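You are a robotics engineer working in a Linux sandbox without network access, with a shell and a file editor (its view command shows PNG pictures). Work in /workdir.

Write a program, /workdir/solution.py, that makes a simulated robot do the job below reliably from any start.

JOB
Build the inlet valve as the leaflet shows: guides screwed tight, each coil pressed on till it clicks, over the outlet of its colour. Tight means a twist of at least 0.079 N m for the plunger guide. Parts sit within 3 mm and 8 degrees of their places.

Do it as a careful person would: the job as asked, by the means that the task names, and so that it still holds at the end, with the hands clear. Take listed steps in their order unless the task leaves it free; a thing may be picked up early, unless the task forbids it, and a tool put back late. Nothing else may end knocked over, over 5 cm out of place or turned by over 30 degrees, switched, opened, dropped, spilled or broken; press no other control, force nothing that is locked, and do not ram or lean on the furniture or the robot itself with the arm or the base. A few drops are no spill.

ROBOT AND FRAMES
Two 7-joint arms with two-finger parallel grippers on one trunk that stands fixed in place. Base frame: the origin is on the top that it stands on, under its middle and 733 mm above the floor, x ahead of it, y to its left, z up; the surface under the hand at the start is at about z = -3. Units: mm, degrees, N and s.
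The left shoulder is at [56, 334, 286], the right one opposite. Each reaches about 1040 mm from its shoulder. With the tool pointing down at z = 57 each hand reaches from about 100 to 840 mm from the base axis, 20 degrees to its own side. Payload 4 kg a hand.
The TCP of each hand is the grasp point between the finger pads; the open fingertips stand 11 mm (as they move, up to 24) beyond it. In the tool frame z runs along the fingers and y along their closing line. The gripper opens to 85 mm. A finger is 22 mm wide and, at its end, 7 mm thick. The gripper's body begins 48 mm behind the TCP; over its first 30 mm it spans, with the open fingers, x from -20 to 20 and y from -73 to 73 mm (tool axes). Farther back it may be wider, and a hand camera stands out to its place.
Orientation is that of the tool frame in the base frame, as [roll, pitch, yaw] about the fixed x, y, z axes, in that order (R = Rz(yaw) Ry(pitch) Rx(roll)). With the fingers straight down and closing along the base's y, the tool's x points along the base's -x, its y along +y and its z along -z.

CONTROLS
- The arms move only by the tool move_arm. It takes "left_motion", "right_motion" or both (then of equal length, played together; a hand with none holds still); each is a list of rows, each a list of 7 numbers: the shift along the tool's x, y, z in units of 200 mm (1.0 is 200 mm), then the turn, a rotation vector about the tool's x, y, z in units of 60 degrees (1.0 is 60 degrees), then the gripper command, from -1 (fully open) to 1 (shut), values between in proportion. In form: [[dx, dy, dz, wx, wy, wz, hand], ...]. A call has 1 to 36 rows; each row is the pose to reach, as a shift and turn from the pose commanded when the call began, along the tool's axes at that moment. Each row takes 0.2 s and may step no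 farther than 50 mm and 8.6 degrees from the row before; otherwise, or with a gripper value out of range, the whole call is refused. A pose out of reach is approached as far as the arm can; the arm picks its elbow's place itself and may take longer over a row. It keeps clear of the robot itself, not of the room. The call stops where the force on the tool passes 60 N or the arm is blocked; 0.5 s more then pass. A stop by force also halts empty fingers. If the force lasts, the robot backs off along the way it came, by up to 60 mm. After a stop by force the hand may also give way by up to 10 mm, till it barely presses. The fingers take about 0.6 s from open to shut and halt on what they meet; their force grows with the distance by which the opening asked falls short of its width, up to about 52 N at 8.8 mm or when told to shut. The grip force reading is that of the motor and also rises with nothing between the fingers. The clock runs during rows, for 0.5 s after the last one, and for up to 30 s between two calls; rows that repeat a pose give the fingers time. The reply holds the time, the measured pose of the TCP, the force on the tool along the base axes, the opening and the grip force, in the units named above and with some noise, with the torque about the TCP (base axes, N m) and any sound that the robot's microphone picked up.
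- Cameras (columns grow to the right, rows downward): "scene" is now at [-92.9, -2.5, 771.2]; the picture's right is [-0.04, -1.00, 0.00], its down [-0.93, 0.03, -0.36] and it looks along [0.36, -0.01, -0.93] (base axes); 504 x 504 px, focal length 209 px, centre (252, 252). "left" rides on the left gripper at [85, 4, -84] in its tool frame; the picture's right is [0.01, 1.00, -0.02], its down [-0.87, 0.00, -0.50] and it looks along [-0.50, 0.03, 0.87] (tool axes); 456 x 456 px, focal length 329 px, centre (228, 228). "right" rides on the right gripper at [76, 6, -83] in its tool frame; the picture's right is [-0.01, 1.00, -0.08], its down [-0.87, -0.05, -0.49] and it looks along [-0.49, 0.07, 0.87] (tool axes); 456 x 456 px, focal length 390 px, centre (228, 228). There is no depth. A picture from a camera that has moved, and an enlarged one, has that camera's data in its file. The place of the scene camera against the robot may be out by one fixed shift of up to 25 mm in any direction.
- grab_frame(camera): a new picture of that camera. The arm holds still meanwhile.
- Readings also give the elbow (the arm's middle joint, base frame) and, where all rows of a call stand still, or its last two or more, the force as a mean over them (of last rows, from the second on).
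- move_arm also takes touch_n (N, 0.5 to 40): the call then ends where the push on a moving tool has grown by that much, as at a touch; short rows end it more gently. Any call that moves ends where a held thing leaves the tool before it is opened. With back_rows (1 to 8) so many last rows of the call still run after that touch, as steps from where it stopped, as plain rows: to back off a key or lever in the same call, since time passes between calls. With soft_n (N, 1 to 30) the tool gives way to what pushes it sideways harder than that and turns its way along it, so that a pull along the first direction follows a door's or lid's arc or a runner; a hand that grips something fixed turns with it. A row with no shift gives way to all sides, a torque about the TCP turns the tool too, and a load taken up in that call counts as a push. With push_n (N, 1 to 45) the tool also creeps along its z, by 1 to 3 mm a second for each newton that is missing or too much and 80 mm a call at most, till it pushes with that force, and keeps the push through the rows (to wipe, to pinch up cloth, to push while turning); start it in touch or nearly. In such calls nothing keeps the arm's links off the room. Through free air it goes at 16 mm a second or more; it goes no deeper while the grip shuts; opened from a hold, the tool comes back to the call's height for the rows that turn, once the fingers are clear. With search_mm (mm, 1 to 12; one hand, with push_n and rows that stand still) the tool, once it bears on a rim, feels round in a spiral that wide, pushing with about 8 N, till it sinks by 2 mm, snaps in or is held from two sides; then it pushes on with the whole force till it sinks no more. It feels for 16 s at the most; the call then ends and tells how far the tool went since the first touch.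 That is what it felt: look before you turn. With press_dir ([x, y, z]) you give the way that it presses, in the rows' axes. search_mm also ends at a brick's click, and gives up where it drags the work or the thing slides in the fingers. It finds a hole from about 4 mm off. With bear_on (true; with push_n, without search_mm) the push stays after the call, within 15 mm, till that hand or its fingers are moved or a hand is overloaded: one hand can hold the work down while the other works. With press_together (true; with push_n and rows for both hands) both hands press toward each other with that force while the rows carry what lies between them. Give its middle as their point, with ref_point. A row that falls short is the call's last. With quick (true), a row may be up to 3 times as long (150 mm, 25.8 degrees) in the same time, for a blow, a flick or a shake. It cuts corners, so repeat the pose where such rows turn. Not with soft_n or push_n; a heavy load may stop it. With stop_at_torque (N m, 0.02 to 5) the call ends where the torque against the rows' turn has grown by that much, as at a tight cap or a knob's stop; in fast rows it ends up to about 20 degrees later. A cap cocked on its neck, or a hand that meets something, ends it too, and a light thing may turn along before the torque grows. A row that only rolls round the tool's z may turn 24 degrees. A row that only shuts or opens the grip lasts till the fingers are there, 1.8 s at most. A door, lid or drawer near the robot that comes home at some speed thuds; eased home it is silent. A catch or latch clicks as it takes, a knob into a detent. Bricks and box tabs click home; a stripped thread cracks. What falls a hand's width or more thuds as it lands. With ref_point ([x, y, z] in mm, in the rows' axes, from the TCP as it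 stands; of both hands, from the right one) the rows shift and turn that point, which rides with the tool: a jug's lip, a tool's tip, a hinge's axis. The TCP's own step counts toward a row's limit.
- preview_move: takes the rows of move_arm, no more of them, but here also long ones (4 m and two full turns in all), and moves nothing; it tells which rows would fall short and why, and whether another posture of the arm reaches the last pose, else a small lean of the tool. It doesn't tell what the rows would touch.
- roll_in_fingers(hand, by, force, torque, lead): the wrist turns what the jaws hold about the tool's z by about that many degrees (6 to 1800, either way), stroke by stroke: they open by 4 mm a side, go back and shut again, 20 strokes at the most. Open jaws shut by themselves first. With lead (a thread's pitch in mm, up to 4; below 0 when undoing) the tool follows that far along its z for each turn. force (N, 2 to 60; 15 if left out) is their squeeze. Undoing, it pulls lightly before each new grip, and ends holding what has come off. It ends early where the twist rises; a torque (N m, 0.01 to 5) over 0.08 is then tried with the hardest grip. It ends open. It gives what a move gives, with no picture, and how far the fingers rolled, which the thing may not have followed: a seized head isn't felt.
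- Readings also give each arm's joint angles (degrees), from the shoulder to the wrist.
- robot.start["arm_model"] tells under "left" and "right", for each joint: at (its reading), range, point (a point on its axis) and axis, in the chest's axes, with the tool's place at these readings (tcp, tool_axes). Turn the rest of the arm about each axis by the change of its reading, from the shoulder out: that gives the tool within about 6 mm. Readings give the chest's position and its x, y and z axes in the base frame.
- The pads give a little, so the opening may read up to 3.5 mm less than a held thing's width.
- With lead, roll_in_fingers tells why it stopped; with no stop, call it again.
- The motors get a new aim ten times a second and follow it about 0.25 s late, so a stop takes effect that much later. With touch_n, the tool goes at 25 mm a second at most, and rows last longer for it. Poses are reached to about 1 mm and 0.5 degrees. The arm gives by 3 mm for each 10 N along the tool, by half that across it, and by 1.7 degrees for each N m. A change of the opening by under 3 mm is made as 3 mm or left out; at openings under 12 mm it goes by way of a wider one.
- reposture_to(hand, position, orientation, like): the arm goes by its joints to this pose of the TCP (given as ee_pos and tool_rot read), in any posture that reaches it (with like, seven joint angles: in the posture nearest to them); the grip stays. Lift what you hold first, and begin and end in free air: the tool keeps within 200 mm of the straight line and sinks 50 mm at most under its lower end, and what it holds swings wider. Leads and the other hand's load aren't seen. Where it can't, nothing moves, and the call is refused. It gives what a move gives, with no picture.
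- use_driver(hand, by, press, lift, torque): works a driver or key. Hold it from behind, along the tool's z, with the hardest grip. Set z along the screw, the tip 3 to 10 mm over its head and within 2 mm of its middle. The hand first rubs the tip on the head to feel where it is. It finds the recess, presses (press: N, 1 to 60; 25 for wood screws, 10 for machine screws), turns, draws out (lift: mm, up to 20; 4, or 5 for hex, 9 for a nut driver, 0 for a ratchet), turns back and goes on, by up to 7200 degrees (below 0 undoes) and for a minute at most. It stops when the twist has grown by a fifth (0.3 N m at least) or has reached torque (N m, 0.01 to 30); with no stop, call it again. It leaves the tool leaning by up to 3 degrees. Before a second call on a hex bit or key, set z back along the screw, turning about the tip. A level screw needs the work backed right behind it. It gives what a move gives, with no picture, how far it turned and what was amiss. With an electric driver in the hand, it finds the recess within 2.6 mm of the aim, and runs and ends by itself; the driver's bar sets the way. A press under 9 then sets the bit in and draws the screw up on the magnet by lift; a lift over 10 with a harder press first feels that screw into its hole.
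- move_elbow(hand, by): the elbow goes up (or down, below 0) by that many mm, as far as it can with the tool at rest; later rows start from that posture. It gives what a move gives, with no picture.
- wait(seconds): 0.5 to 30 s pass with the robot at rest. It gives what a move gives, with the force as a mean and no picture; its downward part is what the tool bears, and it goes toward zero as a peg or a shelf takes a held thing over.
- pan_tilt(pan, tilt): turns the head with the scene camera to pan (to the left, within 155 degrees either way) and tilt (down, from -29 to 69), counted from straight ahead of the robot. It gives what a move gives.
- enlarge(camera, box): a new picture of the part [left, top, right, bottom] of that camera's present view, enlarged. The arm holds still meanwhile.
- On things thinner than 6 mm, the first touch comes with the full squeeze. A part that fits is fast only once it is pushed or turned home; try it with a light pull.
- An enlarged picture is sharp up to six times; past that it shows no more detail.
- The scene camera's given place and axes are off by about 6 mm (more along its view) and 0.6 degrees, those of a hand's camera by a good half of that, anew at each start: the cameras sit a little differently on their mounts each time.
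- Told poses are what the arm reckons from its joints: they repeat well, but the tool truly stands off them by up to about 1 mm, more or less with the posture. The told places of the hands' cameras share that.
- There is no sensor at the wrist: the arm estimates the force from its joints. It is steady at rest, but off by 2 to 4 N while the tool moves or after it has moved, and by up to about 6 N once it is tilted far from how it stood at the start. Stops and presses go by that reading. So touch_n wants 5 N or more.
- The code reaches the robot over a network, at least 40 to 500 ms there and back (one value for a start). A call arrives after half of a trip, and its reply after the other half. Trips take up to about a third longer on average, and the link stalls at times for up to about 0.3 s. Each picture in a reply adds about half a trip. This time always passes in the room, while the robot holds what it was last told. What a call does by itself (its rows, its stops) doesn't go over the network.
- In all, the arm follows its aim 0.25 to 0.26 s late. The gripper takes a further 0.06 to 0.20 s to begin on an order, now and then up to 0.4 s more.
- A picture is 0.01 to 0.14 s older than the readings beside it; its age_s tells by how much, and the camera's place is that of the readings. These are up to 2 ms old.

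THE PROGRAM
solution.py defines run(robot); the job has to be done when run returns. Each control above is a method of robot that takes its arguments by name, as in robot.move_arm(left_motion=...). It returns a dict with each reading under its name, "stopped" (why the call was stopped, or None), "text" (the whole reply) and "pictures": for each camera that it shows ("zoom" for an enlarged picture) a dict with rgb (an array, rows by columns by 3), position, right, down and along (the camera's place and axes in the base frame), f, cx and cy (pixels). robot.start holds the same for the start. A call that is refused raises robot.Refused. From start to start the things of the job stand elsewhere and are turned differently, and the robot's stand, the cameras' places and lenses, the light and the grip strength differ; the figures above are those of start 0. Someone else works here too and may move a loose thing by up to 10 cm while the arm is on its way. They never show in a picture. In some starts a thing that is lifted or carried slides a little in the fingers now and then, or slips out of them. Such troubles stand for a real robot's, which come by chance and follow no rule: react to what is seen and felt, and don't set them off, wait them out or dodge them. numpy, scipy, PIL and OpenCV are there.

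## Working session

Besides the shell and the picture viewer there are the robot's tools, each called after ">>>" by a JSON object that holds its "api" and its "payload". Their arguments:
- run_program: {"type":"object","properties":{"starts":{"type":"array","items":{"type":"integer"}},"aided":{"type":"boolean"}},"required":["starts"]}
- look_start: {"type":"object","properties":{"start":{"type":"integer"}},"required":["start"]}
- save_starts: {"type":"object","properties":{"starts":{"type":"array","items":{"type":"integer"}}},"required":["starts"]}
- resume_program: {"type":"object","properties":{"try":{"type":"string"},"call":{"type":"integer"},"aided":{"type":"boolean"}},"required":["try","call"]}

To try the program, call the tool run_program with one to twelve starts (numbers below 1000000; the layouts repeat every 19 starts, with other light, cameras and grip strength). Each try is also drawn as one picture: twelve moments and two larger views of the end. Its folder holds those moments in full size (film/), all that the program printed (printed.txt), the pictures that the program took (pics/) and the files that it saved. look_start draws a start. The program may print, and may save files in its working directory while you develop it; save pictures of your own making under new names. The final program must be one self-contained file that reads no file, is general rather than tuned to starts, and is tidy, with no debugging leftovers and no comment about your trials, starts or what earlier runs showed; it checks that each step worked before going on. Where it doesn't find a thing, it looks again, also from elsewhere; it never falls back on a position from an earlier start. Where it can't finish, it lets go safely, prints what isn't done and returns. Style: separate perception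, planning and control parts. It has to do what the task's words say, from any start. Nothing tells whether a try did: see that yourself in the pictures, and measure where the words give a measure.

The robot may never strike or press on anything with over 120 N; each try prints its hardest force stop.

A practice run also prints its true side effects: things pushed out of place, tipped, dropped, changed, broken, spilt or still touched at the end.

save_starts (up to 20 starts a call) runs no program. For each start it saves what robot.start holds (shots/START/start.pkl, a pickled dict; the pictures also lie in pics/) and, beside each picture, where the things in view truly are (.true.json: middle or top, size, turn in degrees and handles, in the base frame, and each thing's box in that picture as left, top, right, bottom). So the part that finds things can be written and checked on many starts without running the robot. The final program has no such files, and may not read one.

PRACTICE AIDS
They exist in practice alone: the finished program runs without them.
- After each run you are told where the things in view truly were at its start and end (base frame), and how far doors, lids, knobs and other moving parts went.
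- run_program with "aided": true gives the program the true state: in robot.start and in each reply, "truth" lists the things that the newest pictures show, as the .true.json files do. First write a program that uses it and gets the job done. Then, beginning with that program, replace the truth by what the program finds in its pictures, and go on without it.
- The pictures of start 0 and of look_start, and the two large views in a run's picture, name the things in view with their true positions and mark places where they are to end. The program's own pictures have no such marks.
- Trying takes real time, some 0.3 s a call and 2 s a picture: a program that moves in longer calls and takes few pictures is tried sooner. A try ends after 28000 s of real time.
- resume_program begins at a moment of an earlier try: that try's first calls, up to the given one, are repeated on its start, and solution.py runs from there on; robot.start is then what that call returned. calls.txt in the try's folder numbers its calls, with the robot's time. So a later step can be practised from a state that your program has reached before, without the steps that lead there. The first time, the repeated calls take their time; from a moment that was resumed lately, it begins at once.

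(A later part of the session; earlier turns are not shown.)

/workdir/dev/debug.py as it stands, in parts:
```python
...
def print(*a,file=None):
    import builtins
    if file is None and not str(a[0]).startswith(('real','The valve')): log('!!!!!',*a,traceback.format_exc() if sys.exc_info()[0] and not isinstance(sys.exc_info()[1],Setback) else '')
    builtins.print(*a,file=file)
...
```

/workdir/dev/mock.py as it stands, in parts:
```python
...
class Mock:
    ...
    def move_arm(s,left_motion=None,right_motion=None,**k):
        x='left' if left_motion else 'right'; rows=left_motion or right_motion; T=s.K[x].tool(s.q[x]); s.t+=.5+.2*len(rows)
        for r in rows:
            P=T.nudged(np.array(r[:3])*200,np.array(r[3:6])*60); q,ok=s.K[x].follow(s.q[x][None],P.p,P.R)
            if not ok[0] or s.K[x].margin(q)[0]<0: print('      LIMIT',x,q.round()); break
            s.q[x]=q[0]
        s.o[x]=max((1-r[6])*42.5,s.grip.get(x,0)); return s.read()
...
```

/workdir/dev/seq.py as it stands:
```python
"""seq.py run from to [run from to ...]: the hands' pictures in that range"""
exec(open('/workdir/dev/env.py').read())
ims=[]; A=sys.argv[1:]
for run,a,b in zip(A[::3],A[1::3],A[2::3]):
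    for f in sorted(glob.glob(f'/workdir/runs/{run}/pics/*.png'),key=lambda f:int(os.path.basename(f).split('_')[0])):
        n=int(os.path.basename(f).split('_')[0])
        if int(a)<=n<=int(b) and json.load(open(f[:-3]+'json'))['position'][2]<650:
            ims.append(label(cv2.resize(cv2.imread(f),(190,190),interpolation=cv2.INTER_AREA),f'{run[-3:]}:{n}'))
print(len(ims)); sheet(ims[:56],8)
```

>>> {"api": "run_program", "payload": {"starts": [214,210], "aided": true}}

```text
start 214: the program ran to its end; ended at 1057 s after 579 calls; force stops 0; side effects: none; picture: runs/047_start214/film.png
truly, at the start (base frame, mm): valve diaphragm middle [539.0, 216.0, -2.0], turned -175.0 degrees; inlet sieve middle [334.0, -267.0, 1.0], turned -176.0 degrees; plunger guide middle [139.0, 98.0, 3.0], turned -126.0 degrees; red valve coil middle [517.0, -56.0, 4.0], turned -21.0 degrees; plunger guide middle [527.0, 49.0, 3.0], turned 131.0 degrees; blue valve coil middle [434.0, -279.0, 4.0], turned 105.0 degrees; plunger guide middle [470.0, 208.0, 3.0], turned -97.0 degrees; green valve coil middle [519.0, -140.0, 4.0], turned -42.0 degrees; inlet valve leaflet middle [703.0, 58.0, 124.0], turned -89.0 degrees
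truly, at the end (base frame, mm): inlet sieve middle [437.0, 49.0, 48.0], turned -152.0 degrees; plunger guide middle [377.0, 1.0, 57.0], turned 102.0 degrees; red valve coil middle [388.0, 105.0, 65.0], turned -95.0 degrees; plunger guide middle [381.0, 53.0, 57.0], turned 178.0 degrees; blue valve coil middle [384.0, 53.0, 65.0], turned -94.0 degrees; plunger guide middle [385.0, 105.0, 57.0], turned -166.0 degrees; green valve coil middle [380.0, 1.0, 65.0], turned -94.0 degrees
diaphragm over the red outlet: the diaphragm is no longer where it was seen
The valve is built.
real 852 s

start 210: the program ran to its end; ended at 1610 s after 764 calls; force stops 0; side effects: none; picture: runs/047_start210/film.png
truly, at the start (base frame, mm): valve diaphragm middle [362.0, 128.0, 5.0], turned 53.0 degrees; valve diaphragm middle [330.0, 287.0, 5.0], turned -123.0 degrees; plunger guide middle [367.0, 19.0, 10.0], turned -83.0 degrees; red valve coil middle [340.0, -176.0, 11.0], turned -174.0 degrees; plunger guide middle [118.0, 253.0, 10.0], turned 45.0 degrees; blue valve coil middle [248.0, -184.0, 11.0], turned -168.0 degrees; plunger guide middle [491.0, 245.0, 10.0], turned 25.0 degrees; green valve coil middle [307.0, -239.0, 11.0], turned -47.0 degrees; inlet valve leaflet middle [581.0, -86.0, 131.0], turned -88.0 degrees
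truly, at the end (base frame, mm): inlet sieve middle [329.0, -45.0, 55.0], turned 92.0 degrees; plunger guide middle [275.0, -98.0, 64.0], turned -107.0 degrees; red valve coil middle [274.0, 6.0, 72.0], turned -87.0 degrees; plunger guide middle [273.0, -46.0, 64.0], turned -176.0 degrees; blue valve coil middle [276.0, -46.0, 72.0], turned -89.0 degrees; plunger guide middle [271.0, 6.0, 64.0], turned -144.0 degrees; green valve coil middle [278.0, -98.0, 72.0], turned -87.0 degrees
The valve is built.
real 1282 s
```

```bash
cd /workdir && grep MEM runs/047_start214/log.txt runs/047_start210/log.txt | cut -c15-140; grep -m1 found runs/047_start210/log.txt | cut -c1-700; sed -n '/===== sieve/,$p' runs/047_start210/log.txt | grep -v -E "route|MEM" | cut -c1-260 | head -70
```

```text
214/log.txt:[0 0s/0] MEM {'VmHWM': 103, 'VmRSS': 103, 'RssAnon': 50}
214/log.txt:[17 34s/19] MEM {'VmHWM': 109, 'VmRSS': 109, 'RssAnon': 56}
214/log.txt:[25 34s/26] MEM {'VmHWM': 240, 'VmRSS': 166, 'RssAnon': 106}
214/log.txt:[91 151s/96] MEM {'VmHWM': 350, 'VmRSS': 188, 'RssAnon': 125}
214/log.txt:[100 168s/107] MEM {'VmHWM': 350, 'VmRSS': 190, 'RssAnon': 126}
214/log.txt:[200 294s/209] MEM {'VmHWM': 350, 'VmRSS': 190, 'RssAnon': 126}
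214/log.txt:[300 417s/314] MEM {'VmHWM': 350, 'VmRSS': 190, 'RssAnon': 126}
214/log.txt:[400 698s/557] MEM {'VmHWM': 350, 'VmRSS': 190, 'RssAnon': 126}
214/log.txt:[500 924s/744] MEM {'VmHWM': 350, 'VmRSS': 190, 'RssAnon': 126}
210/log.txt:[0 0s/0] MEM {'VmHWM': 103, 'VmRSS': 103, 'RssAnon': 50}
210/log.txt:[17 25s/15] MEM {'VmHWM': 109, 'VmRSS': 109, 'RssAnon': 56}
210/log.txt:[25 25s/24] MEM {'VmHWM': 240, 'VmRSS': 166, 'RssAnon': 106}
210/log.txt:[91 173s/107] MEM {'VmHWM': 351, 'VmRSS': 189, 'RssAnon': 125}
210/log.txt:[100 194s/120] MEM {'VmHWM': 351, 'VmRSS': 190, 'RssAnon': 126}
210/log.txt:[200 338s/239] MEM {'VmHWM': 351, 'VmRSS': 191, 'RssAnon': 127}
210/log.txt:[300 503s/375] MEM {'VmHWM': 351, 'VmRSS': 191, 'RssAnon': 127}
210/log.txt:[400 825s/667] MEM {'VmHWM': 351, 'VmRSS': 191, 'RssAnon': 127}
210/log.txt:[500 1080s/885] MEM {'VmHWM': 351, 'VmRSS': 191, 'RssAnon': 127}
210/log.txt:[600 1274s/1068] MEM {'VmHWM': 351, 'VmRSS': 148, 'RssAnon': 84}
210/log.txt:[700 1476s/1199] MEM {'VmHWM': 351, 'VmRSS': 148, 'RssAnon': 84}
[91 173s/107] found p(265,143,14)0.66 p(255,119,14)0.69 p(263,187,14)0.65 p(262,233,14)0.66 p(251,243,14)0.67 cr(340,-172,10)0.96 cg(303,-241,10)1.00 cb(246,-180,10)0.96 g/103(490,245,9)0.96 g/103(366,19,9)0.76 g/103(118,254,9)1.06 d(331,287,4)1.06 d(362,128,4)1.06 d(94,147,4)1.07 p(177,416,10)0.38 p/90(54,-479,0)0.37 d015_find
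[571 1213s/1011] ===== sieve in the inlet
[587 1228s/1027] found p(177,415,10)0.39 p/90(54,-477,0)0.38 d099_find
[587 1228s/1045] go right [377. -64. 173.] tilt 0 yaw 120 cost 0.0/0.9 open 85.0 q [  40   23    0  104    0   53 -100]
[593 1265s/1061] found p/90(481,72,0)0.53 p/90(482,37,0)0.47 p/90(483,-6,0)0.42 p/90(483,25,0)0.36 d100_find
[593 1265s/1061] go right [115.  -4. 173.] tilt 0 yaw 160 cost 0.0/0.3 open 85.0 q [  80   14    0  119    0   48 -100]
[596 1271s/1065] found  d101_find
[596 1271s/1065] go right [ 70. -40. 173.] tilt 0 yaw -180 cost 0.0/0.2 open 85.0 q [ 88   9   0 125   0  46 -88]
[599 1274s/1067] found  d102_find
[599 1274s/1067] go right [ 70.  50. 173.] tilt 0 yaw -180 cost 0.0/0.1 open 85.0 q [ 88  19   0 110   0  50 -88]
[602 1277s/1069] found  d103_find
[602 1277s/1070] go right [496. 110. 173.] tilt 0 yaw 80 cost 0.0/0.4 open 85.0 q [  45   49    0   57    0   75 -145]
[605 1282s/1076] found p(478,85,10)0.54 p(480,55,10)0.54 p(480,44,10)0.49 p(478,111,10)0.64 p(481,21,10)0.52 p(479,69,10)0.57 p(478,96,10)0.52 p(481,32,10)0.58 p/90(482,-1,0)0.45 d104_find
[622 1297s/1091] found p(176,414,10)0.39 p/90(54,-478,0)0.37 d105_find
[622 1297s/1091] go right [377. -64. 173.] tilt 0 yaw 120 cost 0.0/0.9 open 85.0 q [  40   23    0  104    0   53 -100]
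[627 1315s/1100] found p/90(481,73,0)0.53 p/90(482,38,0)0.47 p/90(483,-3,0)0.42 p/90(483,26,0)0.36 d106_find
[627 1315s/1100] go right [115.  -4. 173.] tilt 0 yaw 160 cost 0.0/0.3 open 85.0 q [  80   14    0  119    0   48 -100]
[630 1320s/1104] found  d107_find
[630 1320s/1104] go right [ 70. -40. 173.] tilt 0 yaw -180 cost 0.0/0.2 open 85.0 q [ 88   9   0 125   0  46 -88]
[633 1323s/1106] found  d108_find
[633 1323s/1106] go right [ 70.  50. 173.] tilt 0 yaw -180 cost 0.0/0.2 open 85.0 q [ 88  19   0 110   0  50 -88]
[636 1326s/1108] found  d109_find
[636 1326s/1109] go right [496. 110. 173.] tilt 0 yaw 80 cost 0.0/0.4 open 85.0 q [  45   49    0   57    0   75 -145]
[639 1331s/1114] found p(479,86,10)0.55 p(480,56,10)0.55 p/90(481,36,0)0.43 p(479,111,10)0.64 p(479,71,10)0.58 p(481,16,10)0.48 p(479,98,10)0.45 d110_find
[639 1331s/1114] go left [ 154. -242.  161.] tilt 15 yaw -160 cost 0.6/1.7 open 85.0 q [ 73  43   0  73 -17  65 -86]
[651 1360s/1127] found  d111_find
[651 1360s/1128] go left [531. 159. 173.] tilt 0 yaw -80 cost 0.0/0.4 open 85.0 q [  20   33    0   87    0   60 -120]
[656 1367s/1135] found p/90(641,122,0)0.50 p/90(479,88,0)0.58 p/90(480,55,0)0.56 p/90(673,124,0)0.50 p/90(482,4,0)0.54 p/90(479,105,0)0.43 p/90(481,36,0)0.43 d112_find
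[656 1367s/1135] go left [ 22. -64. 161.] tilt 15 yaw 160 cost 0.6/1.0 open 85.0 q [ 85  26   0 105 -16  57 -55]
[659 1376s/1140] found d/103(-171,-10,4)0.52 d113_find
[659 1376s/1140] go left [-112.   64.  161.] tilt 15 yaw -20 cost 0.6/1.5 open 85.0 q [136  17   0 119  17  52  52]
[666 1393s/1149] found p/90(-184,-85,0)0.46 d/103(-181,-65,4)0.46 d114_find
[666 1393s/1150] go left [ -22. -251.  161.] tilt 15 yaw -20 cost 0.6/1.3 open 85.0 q [ 90  48 -33  70  41  73  72]
[674 1409s/1158] found  d115_find
[674 1409s/1159] go left [516. 130. 161.] tilt 15 yaw 0 cost 0.6/1.1 open 85.0 q [ 28  26   0 104  12  37 144]
[677 1414s/1163] found p/90(480,95,0)0.44 p/90(480,66,0)0.47 p/90(482,36,0)0.47 p(478,116,10)0.41 p/90(483,-1,0)0.48 d116_find
[677 1414s/1164] go right [157. 251. 161.] tilt 15 yaw 160 cost 0.6/1.7 open 85.0 q [ 73  44   0  70 -16  66 -86]
[687 1438s/1176] found  d117_find
[687 1438s/1177] go right [ 520. -319.  173.] tilt 0 yaw 160 cost 0.0/0.5 open 85.0 q [  1  28   0  95   0  56 -21]
[690 1444s/1180] found  d118_find
[690 1444s/1181] go left [597. 206.  64.] tilt 60 yaw -80 cost 2.4/3.4 open 85.0 q [-16  60   0  93 -70  66 -30]
[698 1466s/1194] found p/90(569,151,0)0.39 d119_find
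[698 1466s/1194] go left [  30. -207.  161.] tilt 15 yaw -120 cost 0.6/1.3 open 85.0 q [  89   31    0   96  -12   41 -141]
[704 1480s/1201] found  d120_find
[704 1480s/1203] go right [ 84. 212. 161.] tilt 15 yaw 120 cost 0.6/1.8 open 85.0 q [  82   32    0   94  -13   43 -133]
[716 1510s/1217] found p(-28,369,10)0.53 p(-5,335,10)0.47 d121_find
[716 1510s/1218] go left [ 230. -357.  161.] tilt 15 yaw -140 cost 0.6/1.7 open 85.0 q [  70   60    0   37  -14   78 -108]
[728 1540s/1232] found s(204,-464,7)0.99 d122_find
[728 1540s/1233] go right [ 209. -465.   34.] tilt 15 yaw 0 cost 2.1/4.4 open 38.9 q [ -35   15   -9  129   12   50 -162]
[737 1560s/1243] found s(204,-465,7)1.06 d123_find
[738 1560s/1244] rest siev 0.90 d [-0.2  0.   0. ] rot [-0. -0. -0.] ERR [-0.5 -0.2 -0.3] tilt 0/0 d124_rest
[738 1560s/1245] go right [ 210. -465.   34.] tilt 15 yaw -0 cost 2.1/4.0 open 38.9 q [ -35   15   -9  129   12   50 -162]
[743 1566s/1248] last siev 0.92 d [-0.1 -0.1 -0. ] rot [ 0.  -0.3  0. ] ERR [-0.6 -0.3 -0.3] tilt 0/0 d125_last
[746 1573s/1251] took right sieve o 24.0 gf 21.0 grip [-3.75  0.47 12.81]
[748 1576s/1254] go right [329. -38.  81.] tilt 15 yaw 92 cost 0.0/3.5 open 32.9 q [  54   31   -1   99   11   63 -149]
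[752 1581s/1260] held siev 0.86 d [ 0.2 -0.2  0. ] rot [-0.  -0.7 -0.1] ERR [0.4 0.4 0.7] tilt 0/1 d126_held
[753 1581s/1261] place [ 0.05 -0.21  0.02]
[756 1589s/1267]   move_arm r  [329.1, -38.2, 89.7] F [0.8, -0.7, 0.5] o 24.0 touch  []
[757 1596s/1275]   move_arm r {'push_n': 8.0, 'search_mm': 2.5} [328.1, -39.2, 81.8] F [1.6, 0.5, 1.9] o 24.0 stopped in row 5 (right hand): it sank and bears again, or is held from two sides; the commanded pose is now the measured one {'the right tool went si
[758 1596s/1275] held siev 0.85 d [-0.3 -0.1  0. ] rot [ 0.  -0.1  0.1] ERR [-0.1  0.9  0.1] tilt 1/1 d127_held
[758 1596s/1275] let go o 24.0 at [55.69 -0.62 47.22]
[761 1599s/1278] seat siev 0.93 d [-0.4 -0.5 -0. ] rot [ 0.6 -0.3 -0. ] ERR [-1.   0.1 -0.3] tilt 0/1 d128_seat
[761 1599s/1278] examined sieve in the inlet 47.000737148654125
[764 1610s/1282] END 
```

>>> {"api": "run_program", "payload": {"starts": [220,221,222,223,224,225,226,227,228,229,230,231], "aided": false}}

```text
start 220: the program ran to its end; ended at 1016 s after 552 calls; force stops 0; side effects: none; picture: runs/048_start220/film.png
truly, at the start (base frame, mm): valve diaphragm middle [417.0, 159.0, 6.0], turned -171.0 degrees; inlet sieve middle [132.0, -224.0, 9.0], turned -110.0 degrees; plunger guide middle [412.0, 19.0, 11.0], turned -150.0 degrees; red valve coil middle [72.0, -66.0, 12.0], turned -140.0 degrees; plunger guide middle [190.0, 334.0, 11.0], turned 62.0 degrees; blue valve coil middle [310.0, 129.0, 12.0], turned 127.0 degrees; plunger guide middle [339.0, 314.0, 11.0], turned 91.0 degrees; green valve coil middle [250.0, -249.0, 12.0], turned 49.0 degrees; inlet valve leaflet middle [586.0, -51.0, 132.0], turned -85.0 degrees
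truly, at the end (base frame, mm): inlet sieve middle [321.0, -14.0, 56.0], turned -62.0 degrees; plunger guide middle [264.0, -16.0, 65.0], turned 140.0 degrees; red valve coil middle [266.0, 36.0, 73.0], turned -88.0 degrees; plunger guide middle [266.0, -68.0, 65.0], turned 110.0 degrees; blue valve coil middle [267.0, -16.0, 73.0], turned -88.0 degrees; plunger guide middle [263.0, 36.0, 65.0], turned -175.0 degrees; green valve coil middle [269.0, -68.0, 73.0], turned -88.0 degrees
The valve is built.

start 221: the program ran to its end; ended at 1145 s after 579 calls; force stops 0; side effects: none; picture: runs/048_start221/film.png
truly, at the start (base frame, mm): steel plunger middle [300.0, 282.0, 13.0], turned -99.0 degrees; steel plunger middle [294.0, 237.0, 13.0], turned -99.0 degrees; inlet sieve middle [180.0, 177.0, 6.0], turned 81.0 degrees; plunger guide middle [58.0, 172.0, 8.0], turned 163.0 degrees; red valve coil middle [230.0, -136.0, 9.0], turned 168.0 degrees; plunger guide middle [370.0, 310.0, 8.0], turned 141.0 degrees; blue valve coil middle [130.0, -279.0, 9.0], turned 169.0 degrees; plunger guide middle [181.0, 22.0, 8.0], turned 64.0 degrees; green valve coil middle [320.0, -104.0, 9.0], turned 75.0 degrees; inlet valve leaflet middle [557.0, -122.0, 129.0], turned -92.0 degrees
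truly, at the end (base frame, mm): inlet sieve middle [321.0, 41.0, 53.0], turned 43.0 degrees; plunger guide middle [266.0, 49.0, 62.0], turned 176.0 degrees; red valve coil middle [276.0, 100.0, 70.0], turned -99.0 degrees; plunger guide middle [273.0, 101.0, 62.0], turned -111.0 degrees; blue valve coil middle [269.0, 49.0, 70.0], turned -98.0 degrees; plunger guide middle [258.0, -2.0, 62.0], turned -170.0 degrees; green valve coil middle [261.0, -3.0, 70.0], turned -99.0 degrees
The valve is built.

start 222: the program ran to its end; ended at 1484 s after 752 calls; force stops 0; side effects: none; picture: runs/048_start222/film.png
truly, at the start (base frame, mm): valve diaphragm middle [337.0, 1.0, -2.0], turned 151.0 degrees; valve diaphragm middle [364.0, 130.0, -2.0], turned -84.0 degrees; inlet sieve middle [93.0, 239.0, 1.0], turned -119.0 degrees; plunger guide middle [173.0, 219.0, 3.0], turned 155.0 degrees; red valve coil middle [267.0, -211.0, 4.0], turned 129.0 degrees; plunger guide middle [246.0, 351.0, 3.0], turned 58.0 degrees; blue valve coil middle [113.0, -142.0, 4.0], turned 142.0 degrees; plunger guide middle [324.0, 259.0, 3.0], turned -60.0 degrees; green valve coil middle [149.0, 52.0, 4.0], turned -155.0 degrees; inlet valve leaflet middle [527.0, -95.0, 124.0], turned -80.0 degrees
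truly, at the end (base frame, mm): inlet sieve middle [286.0, -62.0, 48.0], turned 149.0 degrees; plunger guide middle [230.0, -113.0, 57.0], turned -134.0 degrees; red valve coil middle [234.0, -9.0, 65.0], turned -91.0 degrees; plunger guide middle [231.0, -61.0, 57.0], turned 93.0 degrees; blue valve coil middle [234.0, -61.0, 65.0], turned -91.0 degrees; plunger guide middle [231.0, -9.0, 57.0], turned -147.0 degrees; green valve coil middle [233.0, -113.0, 65.0], turned -91.0 degrees
The valve is built.

start 223: the program ran to its end; ended at 1229 s after 576 calls; force stops 0; side effects: none; picture: runs/048_start223/film.png
truly, at the start (base frame, mm): valve diaphragm middle [375.0, 96.0, 7.0], turned -52.0 degrees; steel plunger middle [247.0, 275.0, 17.0], turned -78.0 degrees; steel plunger middle [256.0, 231.0, 17.0], turned -78.0 degrees; steel plunger middle [265.0, 187.0, 17.0], turned -78.0 degrees; inlet sieve middle [400.0, -271.0, 10.0], turned -131.0 degrees; plunger guide middle [434.0, -16.0, 12.0], turned -48.0 degrees; red valve coil middle [392.0, -141.0, 13.0], turned -2.0 degrees; plunger guide middle [103.0, 94.0, 12.0], turned 4.0 degrees; blue valve coil middle [192.0, 13.0, 13.0], turned 123.0 degrees; plunger guide middle [102.0, 244.0, 12.0], turned 148.0 degrees; green valve coil middle [268.0, -404.0, 13.0], turned 85.0 degrees; inlet valve leaflet middle [593.0, 155.0, 132.0], turned -71.0 degrees
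truly, at the end (base frame, mm): inlet sieve middle [360.0, 13.0, 57.0], turned -90.0 degrees; plunger guide middle [294.0, 52.0, 66.0], turned -180.0 degrees; red valve coil middle [297.0, 53.0, 74.0], turned -78.0 degrees; plunger guide middle [305.0, 1.0, 66.0], turned 133.0 degrees; blue valve coil middle [308.0, 2.0, 74.0], turned -78.0 degrees; plunger guide middle [316.0, -49.0, 66.0], turned -121.0 degrees; green valve coil middle [319.0, -49.0, 74.0], turned -78.0 degrees
The valve is built.

start 224: the program ran to its end; ended at 1138 s after 584 calls; force stops 0; side effects: none; picture: runs/048_start224/film.png
truly, at the start (base frame, mm): valve diaphragm middle [421.0, 4.0, -3.0], turned 87.0 degrees; steel plunger middle [270.0, 282.0, 7.0], turned -81.0 degrees; valve diaphragm middle [449.0, 50.0, -3.0], turned 1.0 degrees; steel plunger middle [288.0, 223.0, 7.0], turned -80.0 degrees; valve diaphragm middle [302.0, -132.0, -3.0], turned -127.0 degrees; steel plunger middle [296.0, 179.0, 7.0], turned -80.0 degrees; inlet sieve middle [330.0, -206.0, 0.0], turned 159.0 degrees; plunger guide middle [249.0, 110.0, 2.0], turned 1.0 degrees; red valve coil middle [384.0, -189.0, 3.0], turned -33.0 degrees; plunger guide middle [213.0, -30.0, 2.0], turned 22.0 degrees; blue valve coil middle [268.0, -174.0, 3.0], turned 11.0 degrees; plunger guide middle [443.0, 163.0, 2.0], turned 49.0 degrees; green valve coil middle [158.0, -81.0, 3.0], turned 150.0 degrees; inlet valve leaflet middle [631.0, 61.0, 123.0], turned -84.0 degrees
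truly, at the end (base frame, mm): inlet sieve middle [385.0, 2.0, 47.0], turned 155.0 degrees; plunger guide middle [330.0, -8.0, 56.0], turned 131.0 degrees; red valve coil middle [324.0, 43.0, 64.0], turned -80.0 degrees; plunger guide middle [340.0, -59.0, 56.0], turned -124.0 degrees; blue valve coil middle [333.0, -8.0, 64.0], turned -80.0 degrees; plunger guide middle [321.0, 43.0, 56.0], turned 164.0 degrees; green valve coil middle [343.0, -59.0, 64.0], turned -80.0 degrees
The valve is built.

start 225: the program ran to its end; ended at 1155 s after 591 calls; force stops 0; side effects: none; picture: runs/048_start225/film.png
truly, at the start (base frame, mm): steel plunger middle [328.0, 308.0, 13.0], turned -86.0 degrees; valve diaphragm middle [397.0, 350.0, 3.0], turned -2.0 degrees; steel plunger middle [332.0, 263.0, 13.0], turned -86.0 degrees; valve diaphragm middle [466.0, -59.0, 3.0], turned 23.0 degrees; steel plunger middle [335.0, 218.0, 13.0], turned -86.0 degrees; inlet sieve middle [465.0, -8.0, 6.0], turned 169.0 degrees; plunger guide middle [470.0, 217.0, 8.0], turned 126.0 degrees; red valve coil middle [243.0, -143.0, 9.0], turned -142.0 degrees; plunger guide middle [370.0, 279.0, 8.0], turned 155.0 degrees; blue valve coil middle [532.0, -20.0, 9.0], turned 122.0 degrees; plunger guide middle [306.0, 155.0, 8.0], turned 166.0 degrees; green valve coil middle [114.0, -241.0, 9.0], turned -29.0 degrees; inlet valve leaflet middle [662.0, 93.0, 129.0], turned -83.0 degrees
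truly, at the end (base frame, mm): inlet sieve middle [406.0, 33.0, 53.0], turned 158.0 degrees; plunger guide middle [346.0, 80.0, 62.0], turned 143.0 degrees; red valve coil middle [349.0, 81.0, 70.0], turned -85.0 degrees; plunger guide middle [350.0, 28.0, 62.0], turned -143.0 degrees; blue valve coil middle [353.0, 29.0, 70.0], turned -86.0 degrees; plunger guide middle [354.0, -23.0, 62.0], turned 94.0 degrees; green valve coil middle [357.0, -23.0, 70.0], turned -86.0 degrees
The valve is built.

start 226: the program ran to its end; ended at 1247 s after 631 calls; force stops 0; side effects: none; picture: runs/048_start226/film.png
truly, at the start (base frame, mm): valve diaphragm middle [394.0, 310.0, 7.0], turned -117.0 degrees; inlet sieve middle [389.0, -203.0, 10.0], turned 74.0 degrees; plunger guide middle [367.0, 63.0, 12.0], turned -112.0 degrees; red valve coil middle [159.0, -330.0, 13.0], turned -133.0 degrees; plunger guide middle [341.0, -100.0, 12.0], turned -92.0 degrees; blue valve coil middle [267.0, -144.0, 13.0], turned 174.0 degrees; plunger guide middle [40.0, 131.0, 12.0], turned -73.0 degrees; green valve coil middle [239.0, -84.0, 13.0], turned -114.0 degrees; inlet valve leaflet middle [562.0, 115.0, 132.0], turned -102.0 degrees
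truly, at the end (base frame, mm): inlet sieve middle [321.0, 56.0, 57.0], turned 28.0 degrees; plunger guide middle [264.0, 5.0, 66.0], turned -118.0 degrees; red valve coil middle [269.0, 108.0, 74.0], turned -91.0 degrees; plunger guide middle [265.0, 57.0, 66.0], turned -161.0 degrees; blue valve coil middle [268.0, 56.0, 74.0], turned -92.0 degrees; plunger guide middle [266.0, 109.0, 66.0], turned 158.0 degrees; green valve coil middle [267.0, 5.0, 74.0], turned -91.0 degrees
The valve is built.

start 227: the program ran to its end; ended at 1190 s after 619 calls; force stops 0; side effects: none; picture: runs/048_start227/film.png
truly, at the start (base frame, mm): valve diaphragm middle [503.0, 238.0, -1.0], turned -30.0 degrees; valve diaphragm middle [424.0, -119.0, -1.0], turned 19.0 degrees; steel plunger middle [324.0, 184.0, 9.0], turned -82.0 degrees; inlet sieve middle [237.0, 95.0, 2.0], turned 94.0 degrees; plunger guide middle [201.0, 306.0, 4.0], turned 152.0 degrees; red valve coil middle [257.0, -132.0, 5.0], turned -174.0 degrees; plunger guide middle [321.0, 366.0, 4.0], turned -3.0 degrees; blue valve coil middle [222.0, -238.0, 5.0], turned -175.0 degrees; plunger guide middle [394.0, -185.0, 4.0], turned -47.0 degrees; green valve coil middle [156.0, -314.0, 5.0], turned 0.0 degrees; inlet valve leaflet middle [628.0, 18.0, 125.0], turned -99.0 degrees
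truly, at the end (base frame, mm): inlet sieve middle [361.0, 7.0, 49.0], turned 58.0 degrees; plunger guide middle [305.0, 13.0, 58.0], turned 115.0 degrees; red valve coil middle [313.0, 64.0, 66.0], turned -95.0 degrees; plunger guide middle [300.0, -39.0, 58.0], turned 129.0 degrees; blue valve coil middle [308.0, 13.0, 66.0], turned -96.0 degrees; plunger guide middle [310.0, 65.0, 58.0], turned 102.0 degrees; green valve coil middle [303.0, -39.0, 66.0], turned -96.0 degrees
The valve is built.

start 228: the program ran to its end; ended at 1080 s after 578 calls; force stops 0; side effects: none; picture: runs/048_start228/film.png
truly, at the start (base frame, mm): valve diaphragm middle [306.0, 3.0, 4.0], turned -71.0 degrees; valve diaphragm middle [309.0, 77.0, 4.0], turned 160.0 degrees; steel plunger middle [390.0, 224.0, 14.0], turned -92.0 degrees; valve diaphragm middle [396.0, -134.0, 4.0], turned 44.0 degrees; steel plunger middle [389.0, 179.0, 14.0], turned -92.0 degrees; inlet sieve middle [184.0, -342.0, 7.0], turned -42.0 degrees; plunger guide middle [472.0, 163.0, 9.0], turned 116.0 degrees; red valve coil middle [206.0, -181.0, 10.0], turned -19.0 degrees; plunger guide middle [471.0, 398.0, 9.0], turned 136.0 degrees; blue valve coil middle [278.0, -85.0, 10.0], turned -53.0 degrees; plunger guide middle [548.0, 244.0, 9.0], turned 128.0 degrees; green valve coil middle [508.0, -16.0, 10.0], turned -87.0 degrees; inlet valve leaflet middle [688.0, -100.0, 129.0], turned -98.0 degrees
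truly, at the end (base frame, mm): inlet sieve middle [438.0, -13.0, 54.0], turned -44.0 degrees; plunger guide middle [384.0, 41.0, 63.0], turned 150.0 degrees; red valve coil middle [387.0, 41.0, 71.0], turned -92.0 degrees; plunger guide middle [383.0, -11.0, 63.0], turned 180.0 degrees; blue valve coil middle [386.0, -11.0, 71.0], turned -92.0 degrees; plunger guide middle [381.0, -63.0, 63.0], turned 119.0 degrees; green valve coil middle [384.0, -63.0, 71.0], turned -91.0 degrees
diaphragm over the red outlet: the grip on the diaphragm failed
The valve is built.

start 229: the program ran to its end; ended at 1831 s after 1009 calls; force stops 0; side effects: none; picture: runs/048_start229/film.png
truly, at the start (base frame, mm): steel plunger middle [263.0, 233.0, 15.0], turned -88.0 degrees; valve diaphragm middle [362.0, 128.0, 5.0], turned 53.0 degrees; steel plunger middle [264.0, 188.0, 15.0], turned -88.0 degrees; valve diaphragm middle [330.0, 287.0, 5.0], turned -123.0 degrees; steel plunger middle [266.0, 143.0, 15.0], turned -88.0 degrees; plunger guide middle [367.0, 19.0, 10.0], turned -83.0 degrees; red valve coil middle [340.0, -176.0, 11.0], turned -174.0 degrees; plunger guide middle [118.0, 253.0, 10.0], turned 45.0 degrees; blue valve coil middle [248.0, -184.0, 11.0], turned -168.0 degrees; plunger guide middle [491.0, 245.0, 10.0], turned 25.0 degrees; green valve coil middle [307.0, -239.0, 11.0], turned -47.0 degrees; inlet valve leaflet middle [581.0, -86.0, 131.0], turned -88.0 degrees
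truly, at the end (base frame, mm): inlet sieve middle [329.0, -45.0, 55.0], turned 16.0 degrees; plunger guide middle [275.0, -98.0, 64.0], turned 169.0 degrees; red valve coil middle [274.0, 6.0, 72.0], turned -88.0 degrees; plunger guide middle [273.0, -46.0, 64.0], turned -177.0 degrees; blue valve coil middle [276.0, -46.0, 72.0], turned -89.0 degrees; plunger guide middle [271.0, 6.0, 64.0], turned 140.0 degrees; green valve coil middle [278.0, -98.0, 72.0], turned -89.0 degrees
diaphragm over the blue outlet: the diaphragm slipped out of the fingers
diaphragm over the green outlet: the grip on the diaphragm failed
diaphragm over the green outlet: the grip on the diaphragm failed
diaphragm over the green outlet: the grip on the diaphragm failed
diaphragm over the green outlet: the grip on the diaphragm failed
diaphragm over the green outlet: the grip on the diaphragm failed
diaphragm over the green outlet: the grip on the diaphragm failed
diaphragm over the green outlet: the grip on the diaphragm failed
diaphragm over the green outlet: the grip on the diaphragm failed
diaphragm over the green outlet: the grip on the diaphragm failed
diaphragm over the green outlet: the grip on the diaphragm failed
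diaphragm over the green outlet: the grip on the diaphragm failed
coil over the red outlet: the coil is no longer where it was seen
coil over the red outlet: the coil slipped out of the fingers
coil over the red outlet: the hands cannot meet
The valve is built.

start 230: the program ran to its end; ended at 1225 s after 624 calls; force stops 0; side effects: none; picture: runs/048_start230/film.png
truly, at the start (base frame, mm): valve diaphragm middle [386.0, 343.0, 1.0], turned 90.0 degrees; steel plunger middle [351.0, 245.0, 11.0], turned -99.0 degrees; valve diaphragm middle [366.0, 74.0, 1.0], turned 6.0 degrees; steel plunger middle [345.0, 200.0, 11.0], turned -99.0 degrees; steel plunger middle [337.0, 137.0, 11.0], turned -95.0 degrees; inlet sieve middle [369.0, -233.0, 4.0], turned -164.0 degrees; plunger guide middle [474.0, 174.0, 5.0], turned 146.0 degrees; red valve coil middle [71.0, -74.0, 7.0], turned 46.0 degrees; plunger guide middle [591.0, 180.0, 5.0], turned 153.0 degrees; blue valve coil middle [177.0, -234.0, 7.0], turned -17.0 degrees; plunger guide middle [413.0, -127.0, 5.0], turned -60.0 degrees; green valve coil middle [267.0, -328.0, 7.0], turned -158.0 degrees; inlet valve leaflet middle [620.0, -139.0, 126.0], turned -98.0 degrees
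truly, at the end (base frame, mm): inlet sieve middle [364.0, -41.0, 51.0], turned -113.0 degrees; plunger guide middle [301.0, -83.0, 60.0], turned 97.0 degrees; red valve coil middle [320.0, 19.0, 68.0], turned -99.0 degrees; plunger guide middle [309.0, -32.0, 60.0], turned -108.0 degrees; blue valve coil middle [312.0, -32.0, 68.0], turned -98.0 degrees; plunger guide middle [317.0, 19.0, 60.0], turned 156.0 degrees; green valve coil middle [304.0, -84.0, 68.0], turned -99.0 degrees
coil over the red outlet: the coil slipped out of the fingers
The valve is built.

start 231: the program ran to its end; ended at 1224 s after 621 calls; force stops 0; side effects: none; picture: runs/048_start231/film.png
truly, at the start (base frame, mm): valve diaphragm middle [521.0, 167.0, 3.0], turned -8.0 degrees; inlet sieve middle [436.0, 196.0, 6.0], turned 125.0 degrees; plunger guide middle [325.0, -65.0, 8.0], turned 66.0 degrees; plunger guide middle [406.0, -37.0, 8.0], turned -110.0 degrees; blue valve coil middle [63.0, -224.0, 9.0], turned 90.0 degrees; plunger guide middle [134.0, 13.0, 8.0], turned -156.0 degrees; green valve coil middle [196.0, -237.0, 9.0], turned 52.0 degrees; inlet valve leaflet middle [355.0, -355.0, 128.0], turned -134.0 degrees
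truly, at the end (base frame, mm): inlet sieve middle [230.0, -105.0, 53.0], turned 34.0 degrees; plunger guide middle [154.0, -101.0, 62.0], turned -106.0 degrees; red valve coil middle [231.0, -31.0, 70.0], turned -136.0 degrees; plunger guide middle [229.0, -28.0, 62.0], turned 180.0 degrees; blue valve coil middle [194.0, -67.0, 70.0], turned -136.0 degrees; plunger guide middle [192.0, -65.0, 62.0], turned 75.0 degrees; green valve coil middle [157.0, -103.0, 70.0], turned -135.0 degrees
The valve is built.
```

View /workdir/dev/m.png

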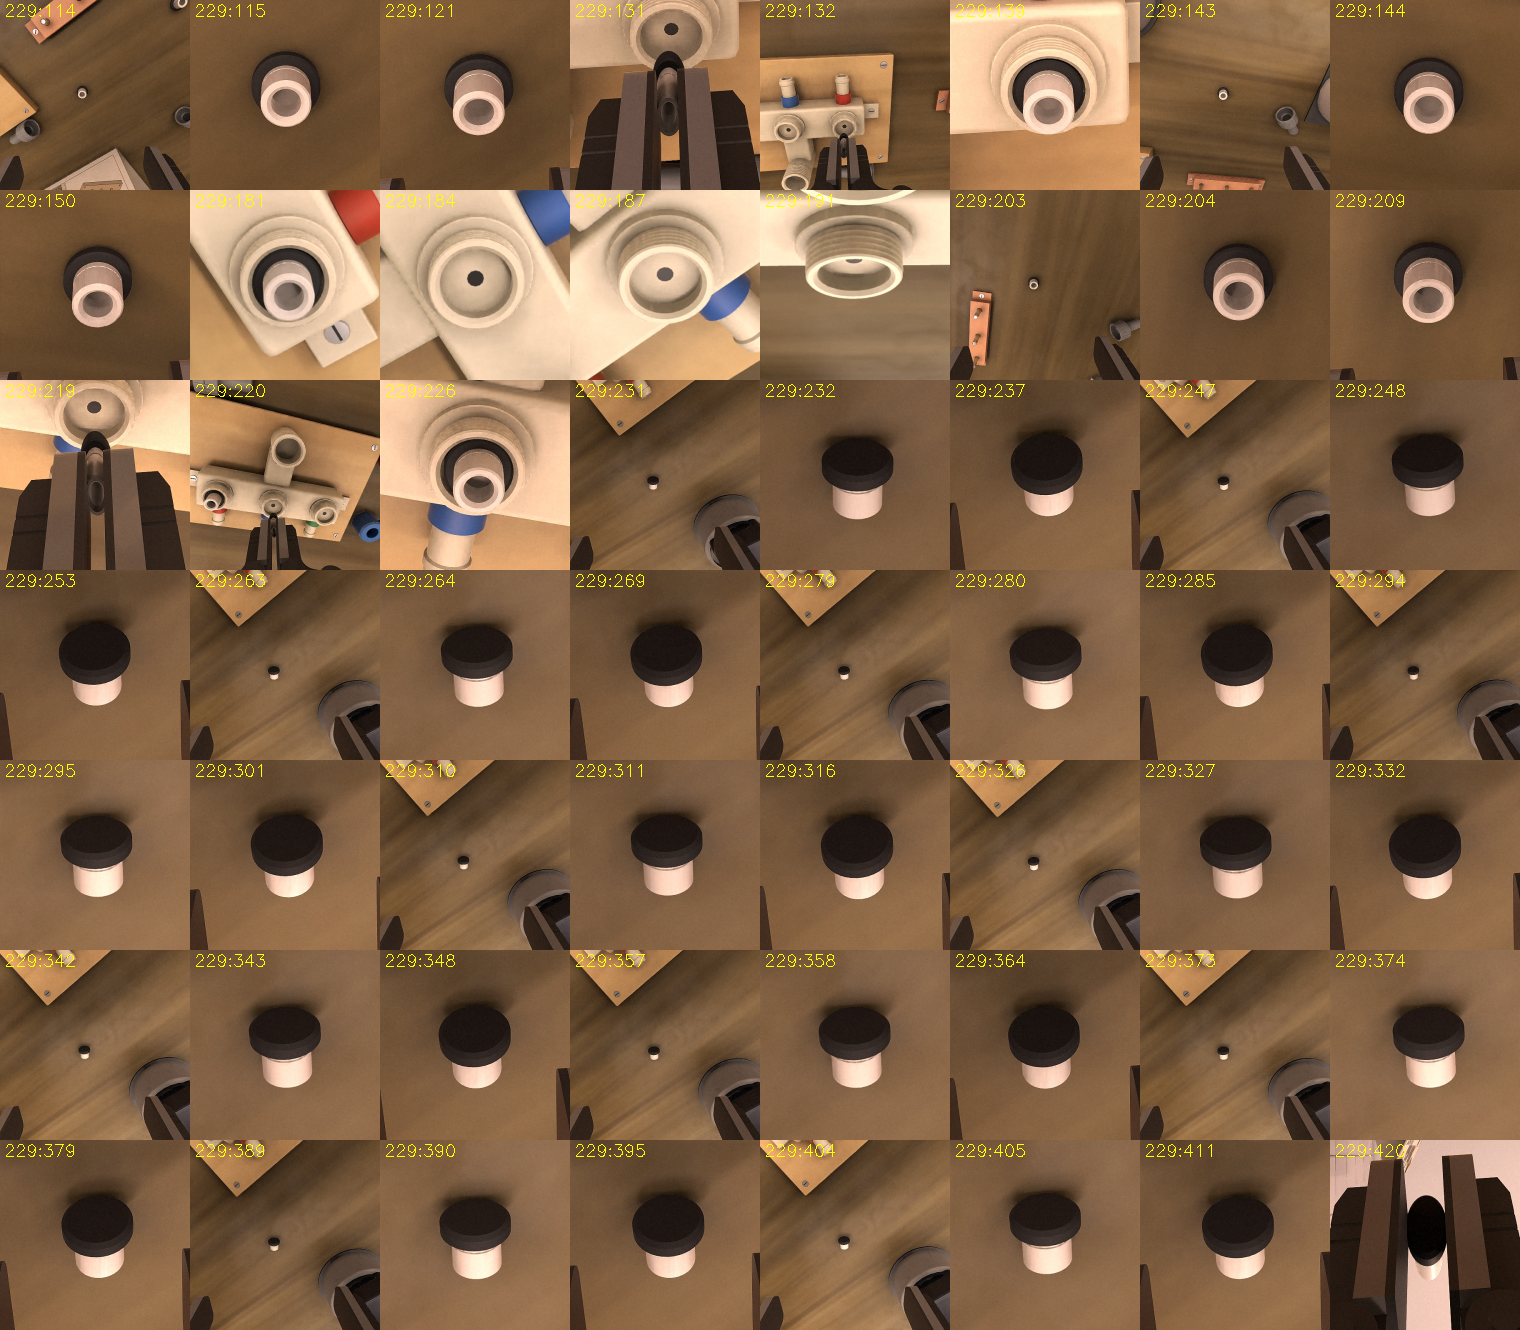

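```bash
cd /workdir && grep -h "took .* diaphragm" runs/0[3-4]*/log.txt | awk '{print $7, $9}' | sort -n | awk '{k=$1; n[k]++; g[k]=g[k]" "$2} END{for(k in n) print k, n[k], substr(g[k],1,70)}' | sort -n; sed -n 205,262p runs/048_start229/calls.txt | tr '\n' ';'; echo; grep -h "let go o" runs/04*/log.txt | awk '$6<12{print $6}' | sort -n | uniq -c | tr '\n' ';'
```

```text
4.9 1  66.3
5.1 2  38.2 88.9
5.2 29  19.9 23.9 25.0 39.1 39.3 39.4 39.4 39.8 40.2 54.0 61.9 62.0 62.0 62.1
5.3 8  25.8 65.8 66.0 77.1 85.7 85.8 85.9 86.9
5.5 9  16.4 22.5 22.6 28.7 30.4 34.0 34.0 72.0 80.5
5.6 13  12.0 20.5 21.2 21.5 29.2 39.4 61.0 71.4 71.7 8.8 87.0 87.4 9.6
5.7 3  24.5 27.4 28.0
5.8 1  56.3
5.9 16  23.3 24.3 26.5 31.3 32.2 35.2 37.4 37.8 38.1 38.6 38.9 39.0 39.1 39.6
6.0 10  18.9 24.8 41.2 45.6 47.5 48.4 50.7 62.6 63.0 68.8
6.1 6  20.5 27.9 29.0 60.2 62.0 65.0
6.3 5  11.5 23.8 24.2 27.2 40.7
6.4 5  29.5 32.2 48.1 62.7 71.3
6.5 7  11.7 21.4 24.1 24.7 29.0 66.9 67.5
6.7 6  10.0 10.4 11.1 12.1 16.3 9.9
6.8 27  15.2 16.5 16.7 17.0 18.8 18.9 19.2 19.8 20.9 21.1 21.5 21.7 21.7 22.3
6.9 4  11.0 14.8 15.5 22.4
7.1 4  16.1 18.1 19.4 19.4
7.2 8  14.9 15.9 16.6 18.9 29.9 30.1 67.1 9.8
7.3 4  24.1 25.6 26.7 28.8
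7.6 6  23.8 28.8 28.9 29.4 62.3 66.4
7.7 3  36.7 37.0 38.2
8.0 9  15.6 15.9 18.2 27.1 27.5 28.1 31.6 32.0 40.8
8.4 5  27.5 27.6 28.7 36.2 36.7
8.8 3  27.5 27.7 28.3
9.5 1  18.4
10.9 2  17.5 17.6
205 336.7 s move_arm;206 336.9 s enlarge;207 340.3 s move_arm;208 342.0 s move_arm;209 343.3 s move_arm;210 344.4 s move_arm;211 346.1 s move_arm;212 346.6 s preview_move;213 347.5 s move_arm;214 349.4 s move_arm;215 349.6 s grab_frame;216 350.4 s enlarge;217 351.4 s preview_move;218 352.3 s move_arm;219 353.7 s move_arm;220 354.8 s move_arm;221 355.0 s enlarge;222 358.4 s move_arm;223 360.3 s move_arm;224 361.8 s move_arm;225 362.9 s move_arm;226 364.6 s move_arm;227 365.2 s preview_move;228 366.1 s move_arm;229 367.5 s move_arm;230 367.7 s grab_frame;231 368.6 s enlarge;232 369.6 s preview_move;233 370.5 s move_arm;234 372.0 s move_arm;235 373.1 s move_arm;236 373.3 s enlarge;237 376.7 s move_arm;238 378.5 s move_arm;239 379.8 s move_arm;240 381.1 s move_arm;241 382.9 s move_arm;242 383.5 s preview_move;243 384.3 s move_arm;244 385.8 s move_arm;245 386.0 s grab_frame;246 386.8 s enlarge;247 387.8 s preview_move;248 388.7 s move_arm;249 390.0 s move_arm;250 391.2 s move_arm;251 391.4 s enlarge;252 394.8 s move_arm;253 396.7 s move_arm;254 397.8 s move_arm;255 398.9 s move_arm;256 400.7 s move_arm;257 401.2 s preview_move;258 402.1 s move_arm;259 403.6 s move_arm;260 403.8 s grab_frame;261 404.6 s enlarge;262 405.6 s preview_move;
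      2 0.0;     12 5.2;      1 5.5;      5 5.6;     29 5.9;      7 6.0;     26 6.1;      1 6.3;      2 6.4;      3 6.5;      2 6.7;      5 6.8;      1 7.1;      2 7.2;      2 7.3;      2 7.6;      1 7.7;      2 8.0;      3 8.4;      3 8.8;
```

```bash
cd /workdir && cmp solution.py old/final_048.py && cat > solution.py <<'EOF'
def run(robot):
    s=robot.start
    side=min(('left','right'),key=lambda x:s[x+'_ee_pos'][2])
    print(side,'pos',s[side+'_ee_pos'],'opening',s[side+'_opening'],'gf',s[side+'_grip_force'])
    def ask(o,dz=0.0):
        r=robot.move_arm(**{side+'_motion':[[0,0,dz/200,0,0,0,1-2*o/85]]})
        return '%.1f->%.1f(%.0fN)'%(o,r[side+'_opening'],r[side+'_grip_force'])
    print('on part:',*[ask(o) for o in (8.14,8.14,24,8.14,8.14,24,8.14,24,6,6,24,4,4,24,2,2,24)])
    ask(24,-40)
    print('empty:',*[ask(o) for o in (8.14,8.14,24,8.14,8.14,30,8.14,24,6,6,24,3.6,3.6,18,3.6,24,2,2,24,0,0,24)])
EOF
```

```text
(no output)
```

>>> {"api": "resume_program", "payload": {"try": "048_start229", "call": 209, "aided": true}}

```text
start 229: the program ran to its end; ended at 388 s after 40 calls; force stops 0; side effects: none; picture: runs/049_start229/film.png
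truly, at the start (base frame, mm): steel plunger middle [263.0, 233.0, 15.0], turned -88.0 degrees; valve diaphragm middle [362.0, 128.0, 5.0], turned 53.0 degrees; steel plunger middle [264.0, 188.0, 15.0], turned -88.0 degrees; valve diaphragm middle [330.0, 287.0, 5.0], turned -123.0 degrees; steel plunger middle [266.0, 143.0, 15.0], turned -88.0 degrees; plunger guide middle [367.0, 19.0, 10.0], turned -83.0 degrees; red valve coil middle [340.0, -176.0, 11.0], turned -174.0 degrees; plunger guide middle [118.0, 253.0, 10.0], turned 45.0 degrees; blue valve coil middle [248.0, -184.0, 11.0], turned -168.0 degrees; plunger guide middle [491.0, 245.0, 10.0], turned 25.0 degrees; green valve coil middle [307.0, -239.0, 11.0], turned -47.0 degrees; inlet valve leaflet middle [581.0, -86.0, 131.0], turned -88.0 degrees
truly, at the end (base frame, mm): valve diaphragm middle [131.0, 60.0, 5.0], turned -76.0 degrees; steel plunger middle [263.0, 233.0, 15.0], turned -88.0 degrees; valve diaphragm middle [271.0, 5.0, 51.0], turned 87.0 degrees; steel plunger middle [264.0, 188.0, 15.0], turned -88.0 degrees; valve diaphragm middle [273.0, -47.0, 51.0], turned 145.0 degrees; steel plunger middle [266.0, 143.0, 15.0], turned -88.0 degrees; plunger guide middle [367.0, 19.0, 10.0], turned -83.0 degrees; red valve coil middle [340.0, -176.0, 11.0], turned -174.0 degrees; plunger guide middle [118.0, 253.0, 10.0], turned 45.0 degrees; blue valve coil middle [248.0, -184.0, 11.0], turned -168.0 degrees; plunger guide middle [491.0, 245.0, 10.0], turned 25.0 degrees; green valve coil middle [307.0, -239.0, 11.0], turned -47.0 degrees
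right pos [142.2, 52.1, 27.0] opening 7.7 gf 36.4
on part: 8.1->7.7(36N) 8.1->7.7(36N) 24.0->23.7(0N) 8.1->7.7(28N) 8.1->7.7(28N) 24.0->23.7(0N) 8.1->9.1(8N) 24.0->23.7(0N) 6.0->8.0(17N) 6.0->8.0(18N) 24.0->24.3(0N) 4.0->7.7(63N) 4.0->7.7(64N) 24.0->24.0(0N) 2.0->7.2(72N) 2.0->7.2(72N) 24.0->24.0(0N)
empty: 8.1->8.0(0N) 8.1->8.0(0N) 24.0->24.0(0N) 8.1->8.0(0N) 8.1->8.0(0N) 30.0->30.1(0N) 8.1->8.3(0N) 24.0->24.3(0N) 6.0->6.4(0N) 6.0->6.4(0N) 24.0->23.7(0N) 3.6->3.2(0N) 3.6->3.2(0N) 18.0->18.4(0N) 3.6->2.4(0N) 24.0->23.7(0N) 2.0->1.3(0N) 2.0->1.3(0N) 24.0->24.3(0N) 0.0->0.0(60N) 0.0->0.0(60N) 24.0->24.0(0N)
```

```bash
cd /workdir && cp old/final_048.py solution.py && python3 dev/seq.py 046_start218 110 185 048_start228 110 160 && cp dev/m.png dev/m2.png; grep -n roll_in runs/048_start229/calls.txt; awk '{c=($4=="enlarge")?c+1:0; if(c==8) print "survey at",$1,$2}' runs/048_start229/calls.txt runs/048_start222/calls.txt; ls runs/048_start229/pics | grep scene.png; ls runs/048_start222/pics | grep scene.png; grep -n roll_in runs/048_start222/calls.txt
```

```text
25
554:554 884.0 s roll_in_fingers
624:624 1063.1 s roll_in_fingers
685:685 1251.0 s roll_in_fingers
survey at 21 27.1
survey at 146 235.8
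survey at 732 1331.6
survey at 903 1661.4
survey at 934 1711.8
survey at 21 36.6
survey at 154 239.8
survey at 192 291.1
000_scene.png
016_scene.png
163_scene.png
780_scene.png
955_scene.png
986_scene.png
000_scene.png
017_scene.png
170_scene.png
211_scene.png
471:471 818.7 s roll_in_fingers
530:530 995.2 s roll_in_fingers
588:588 1166.1 s roll_in_fingers
```

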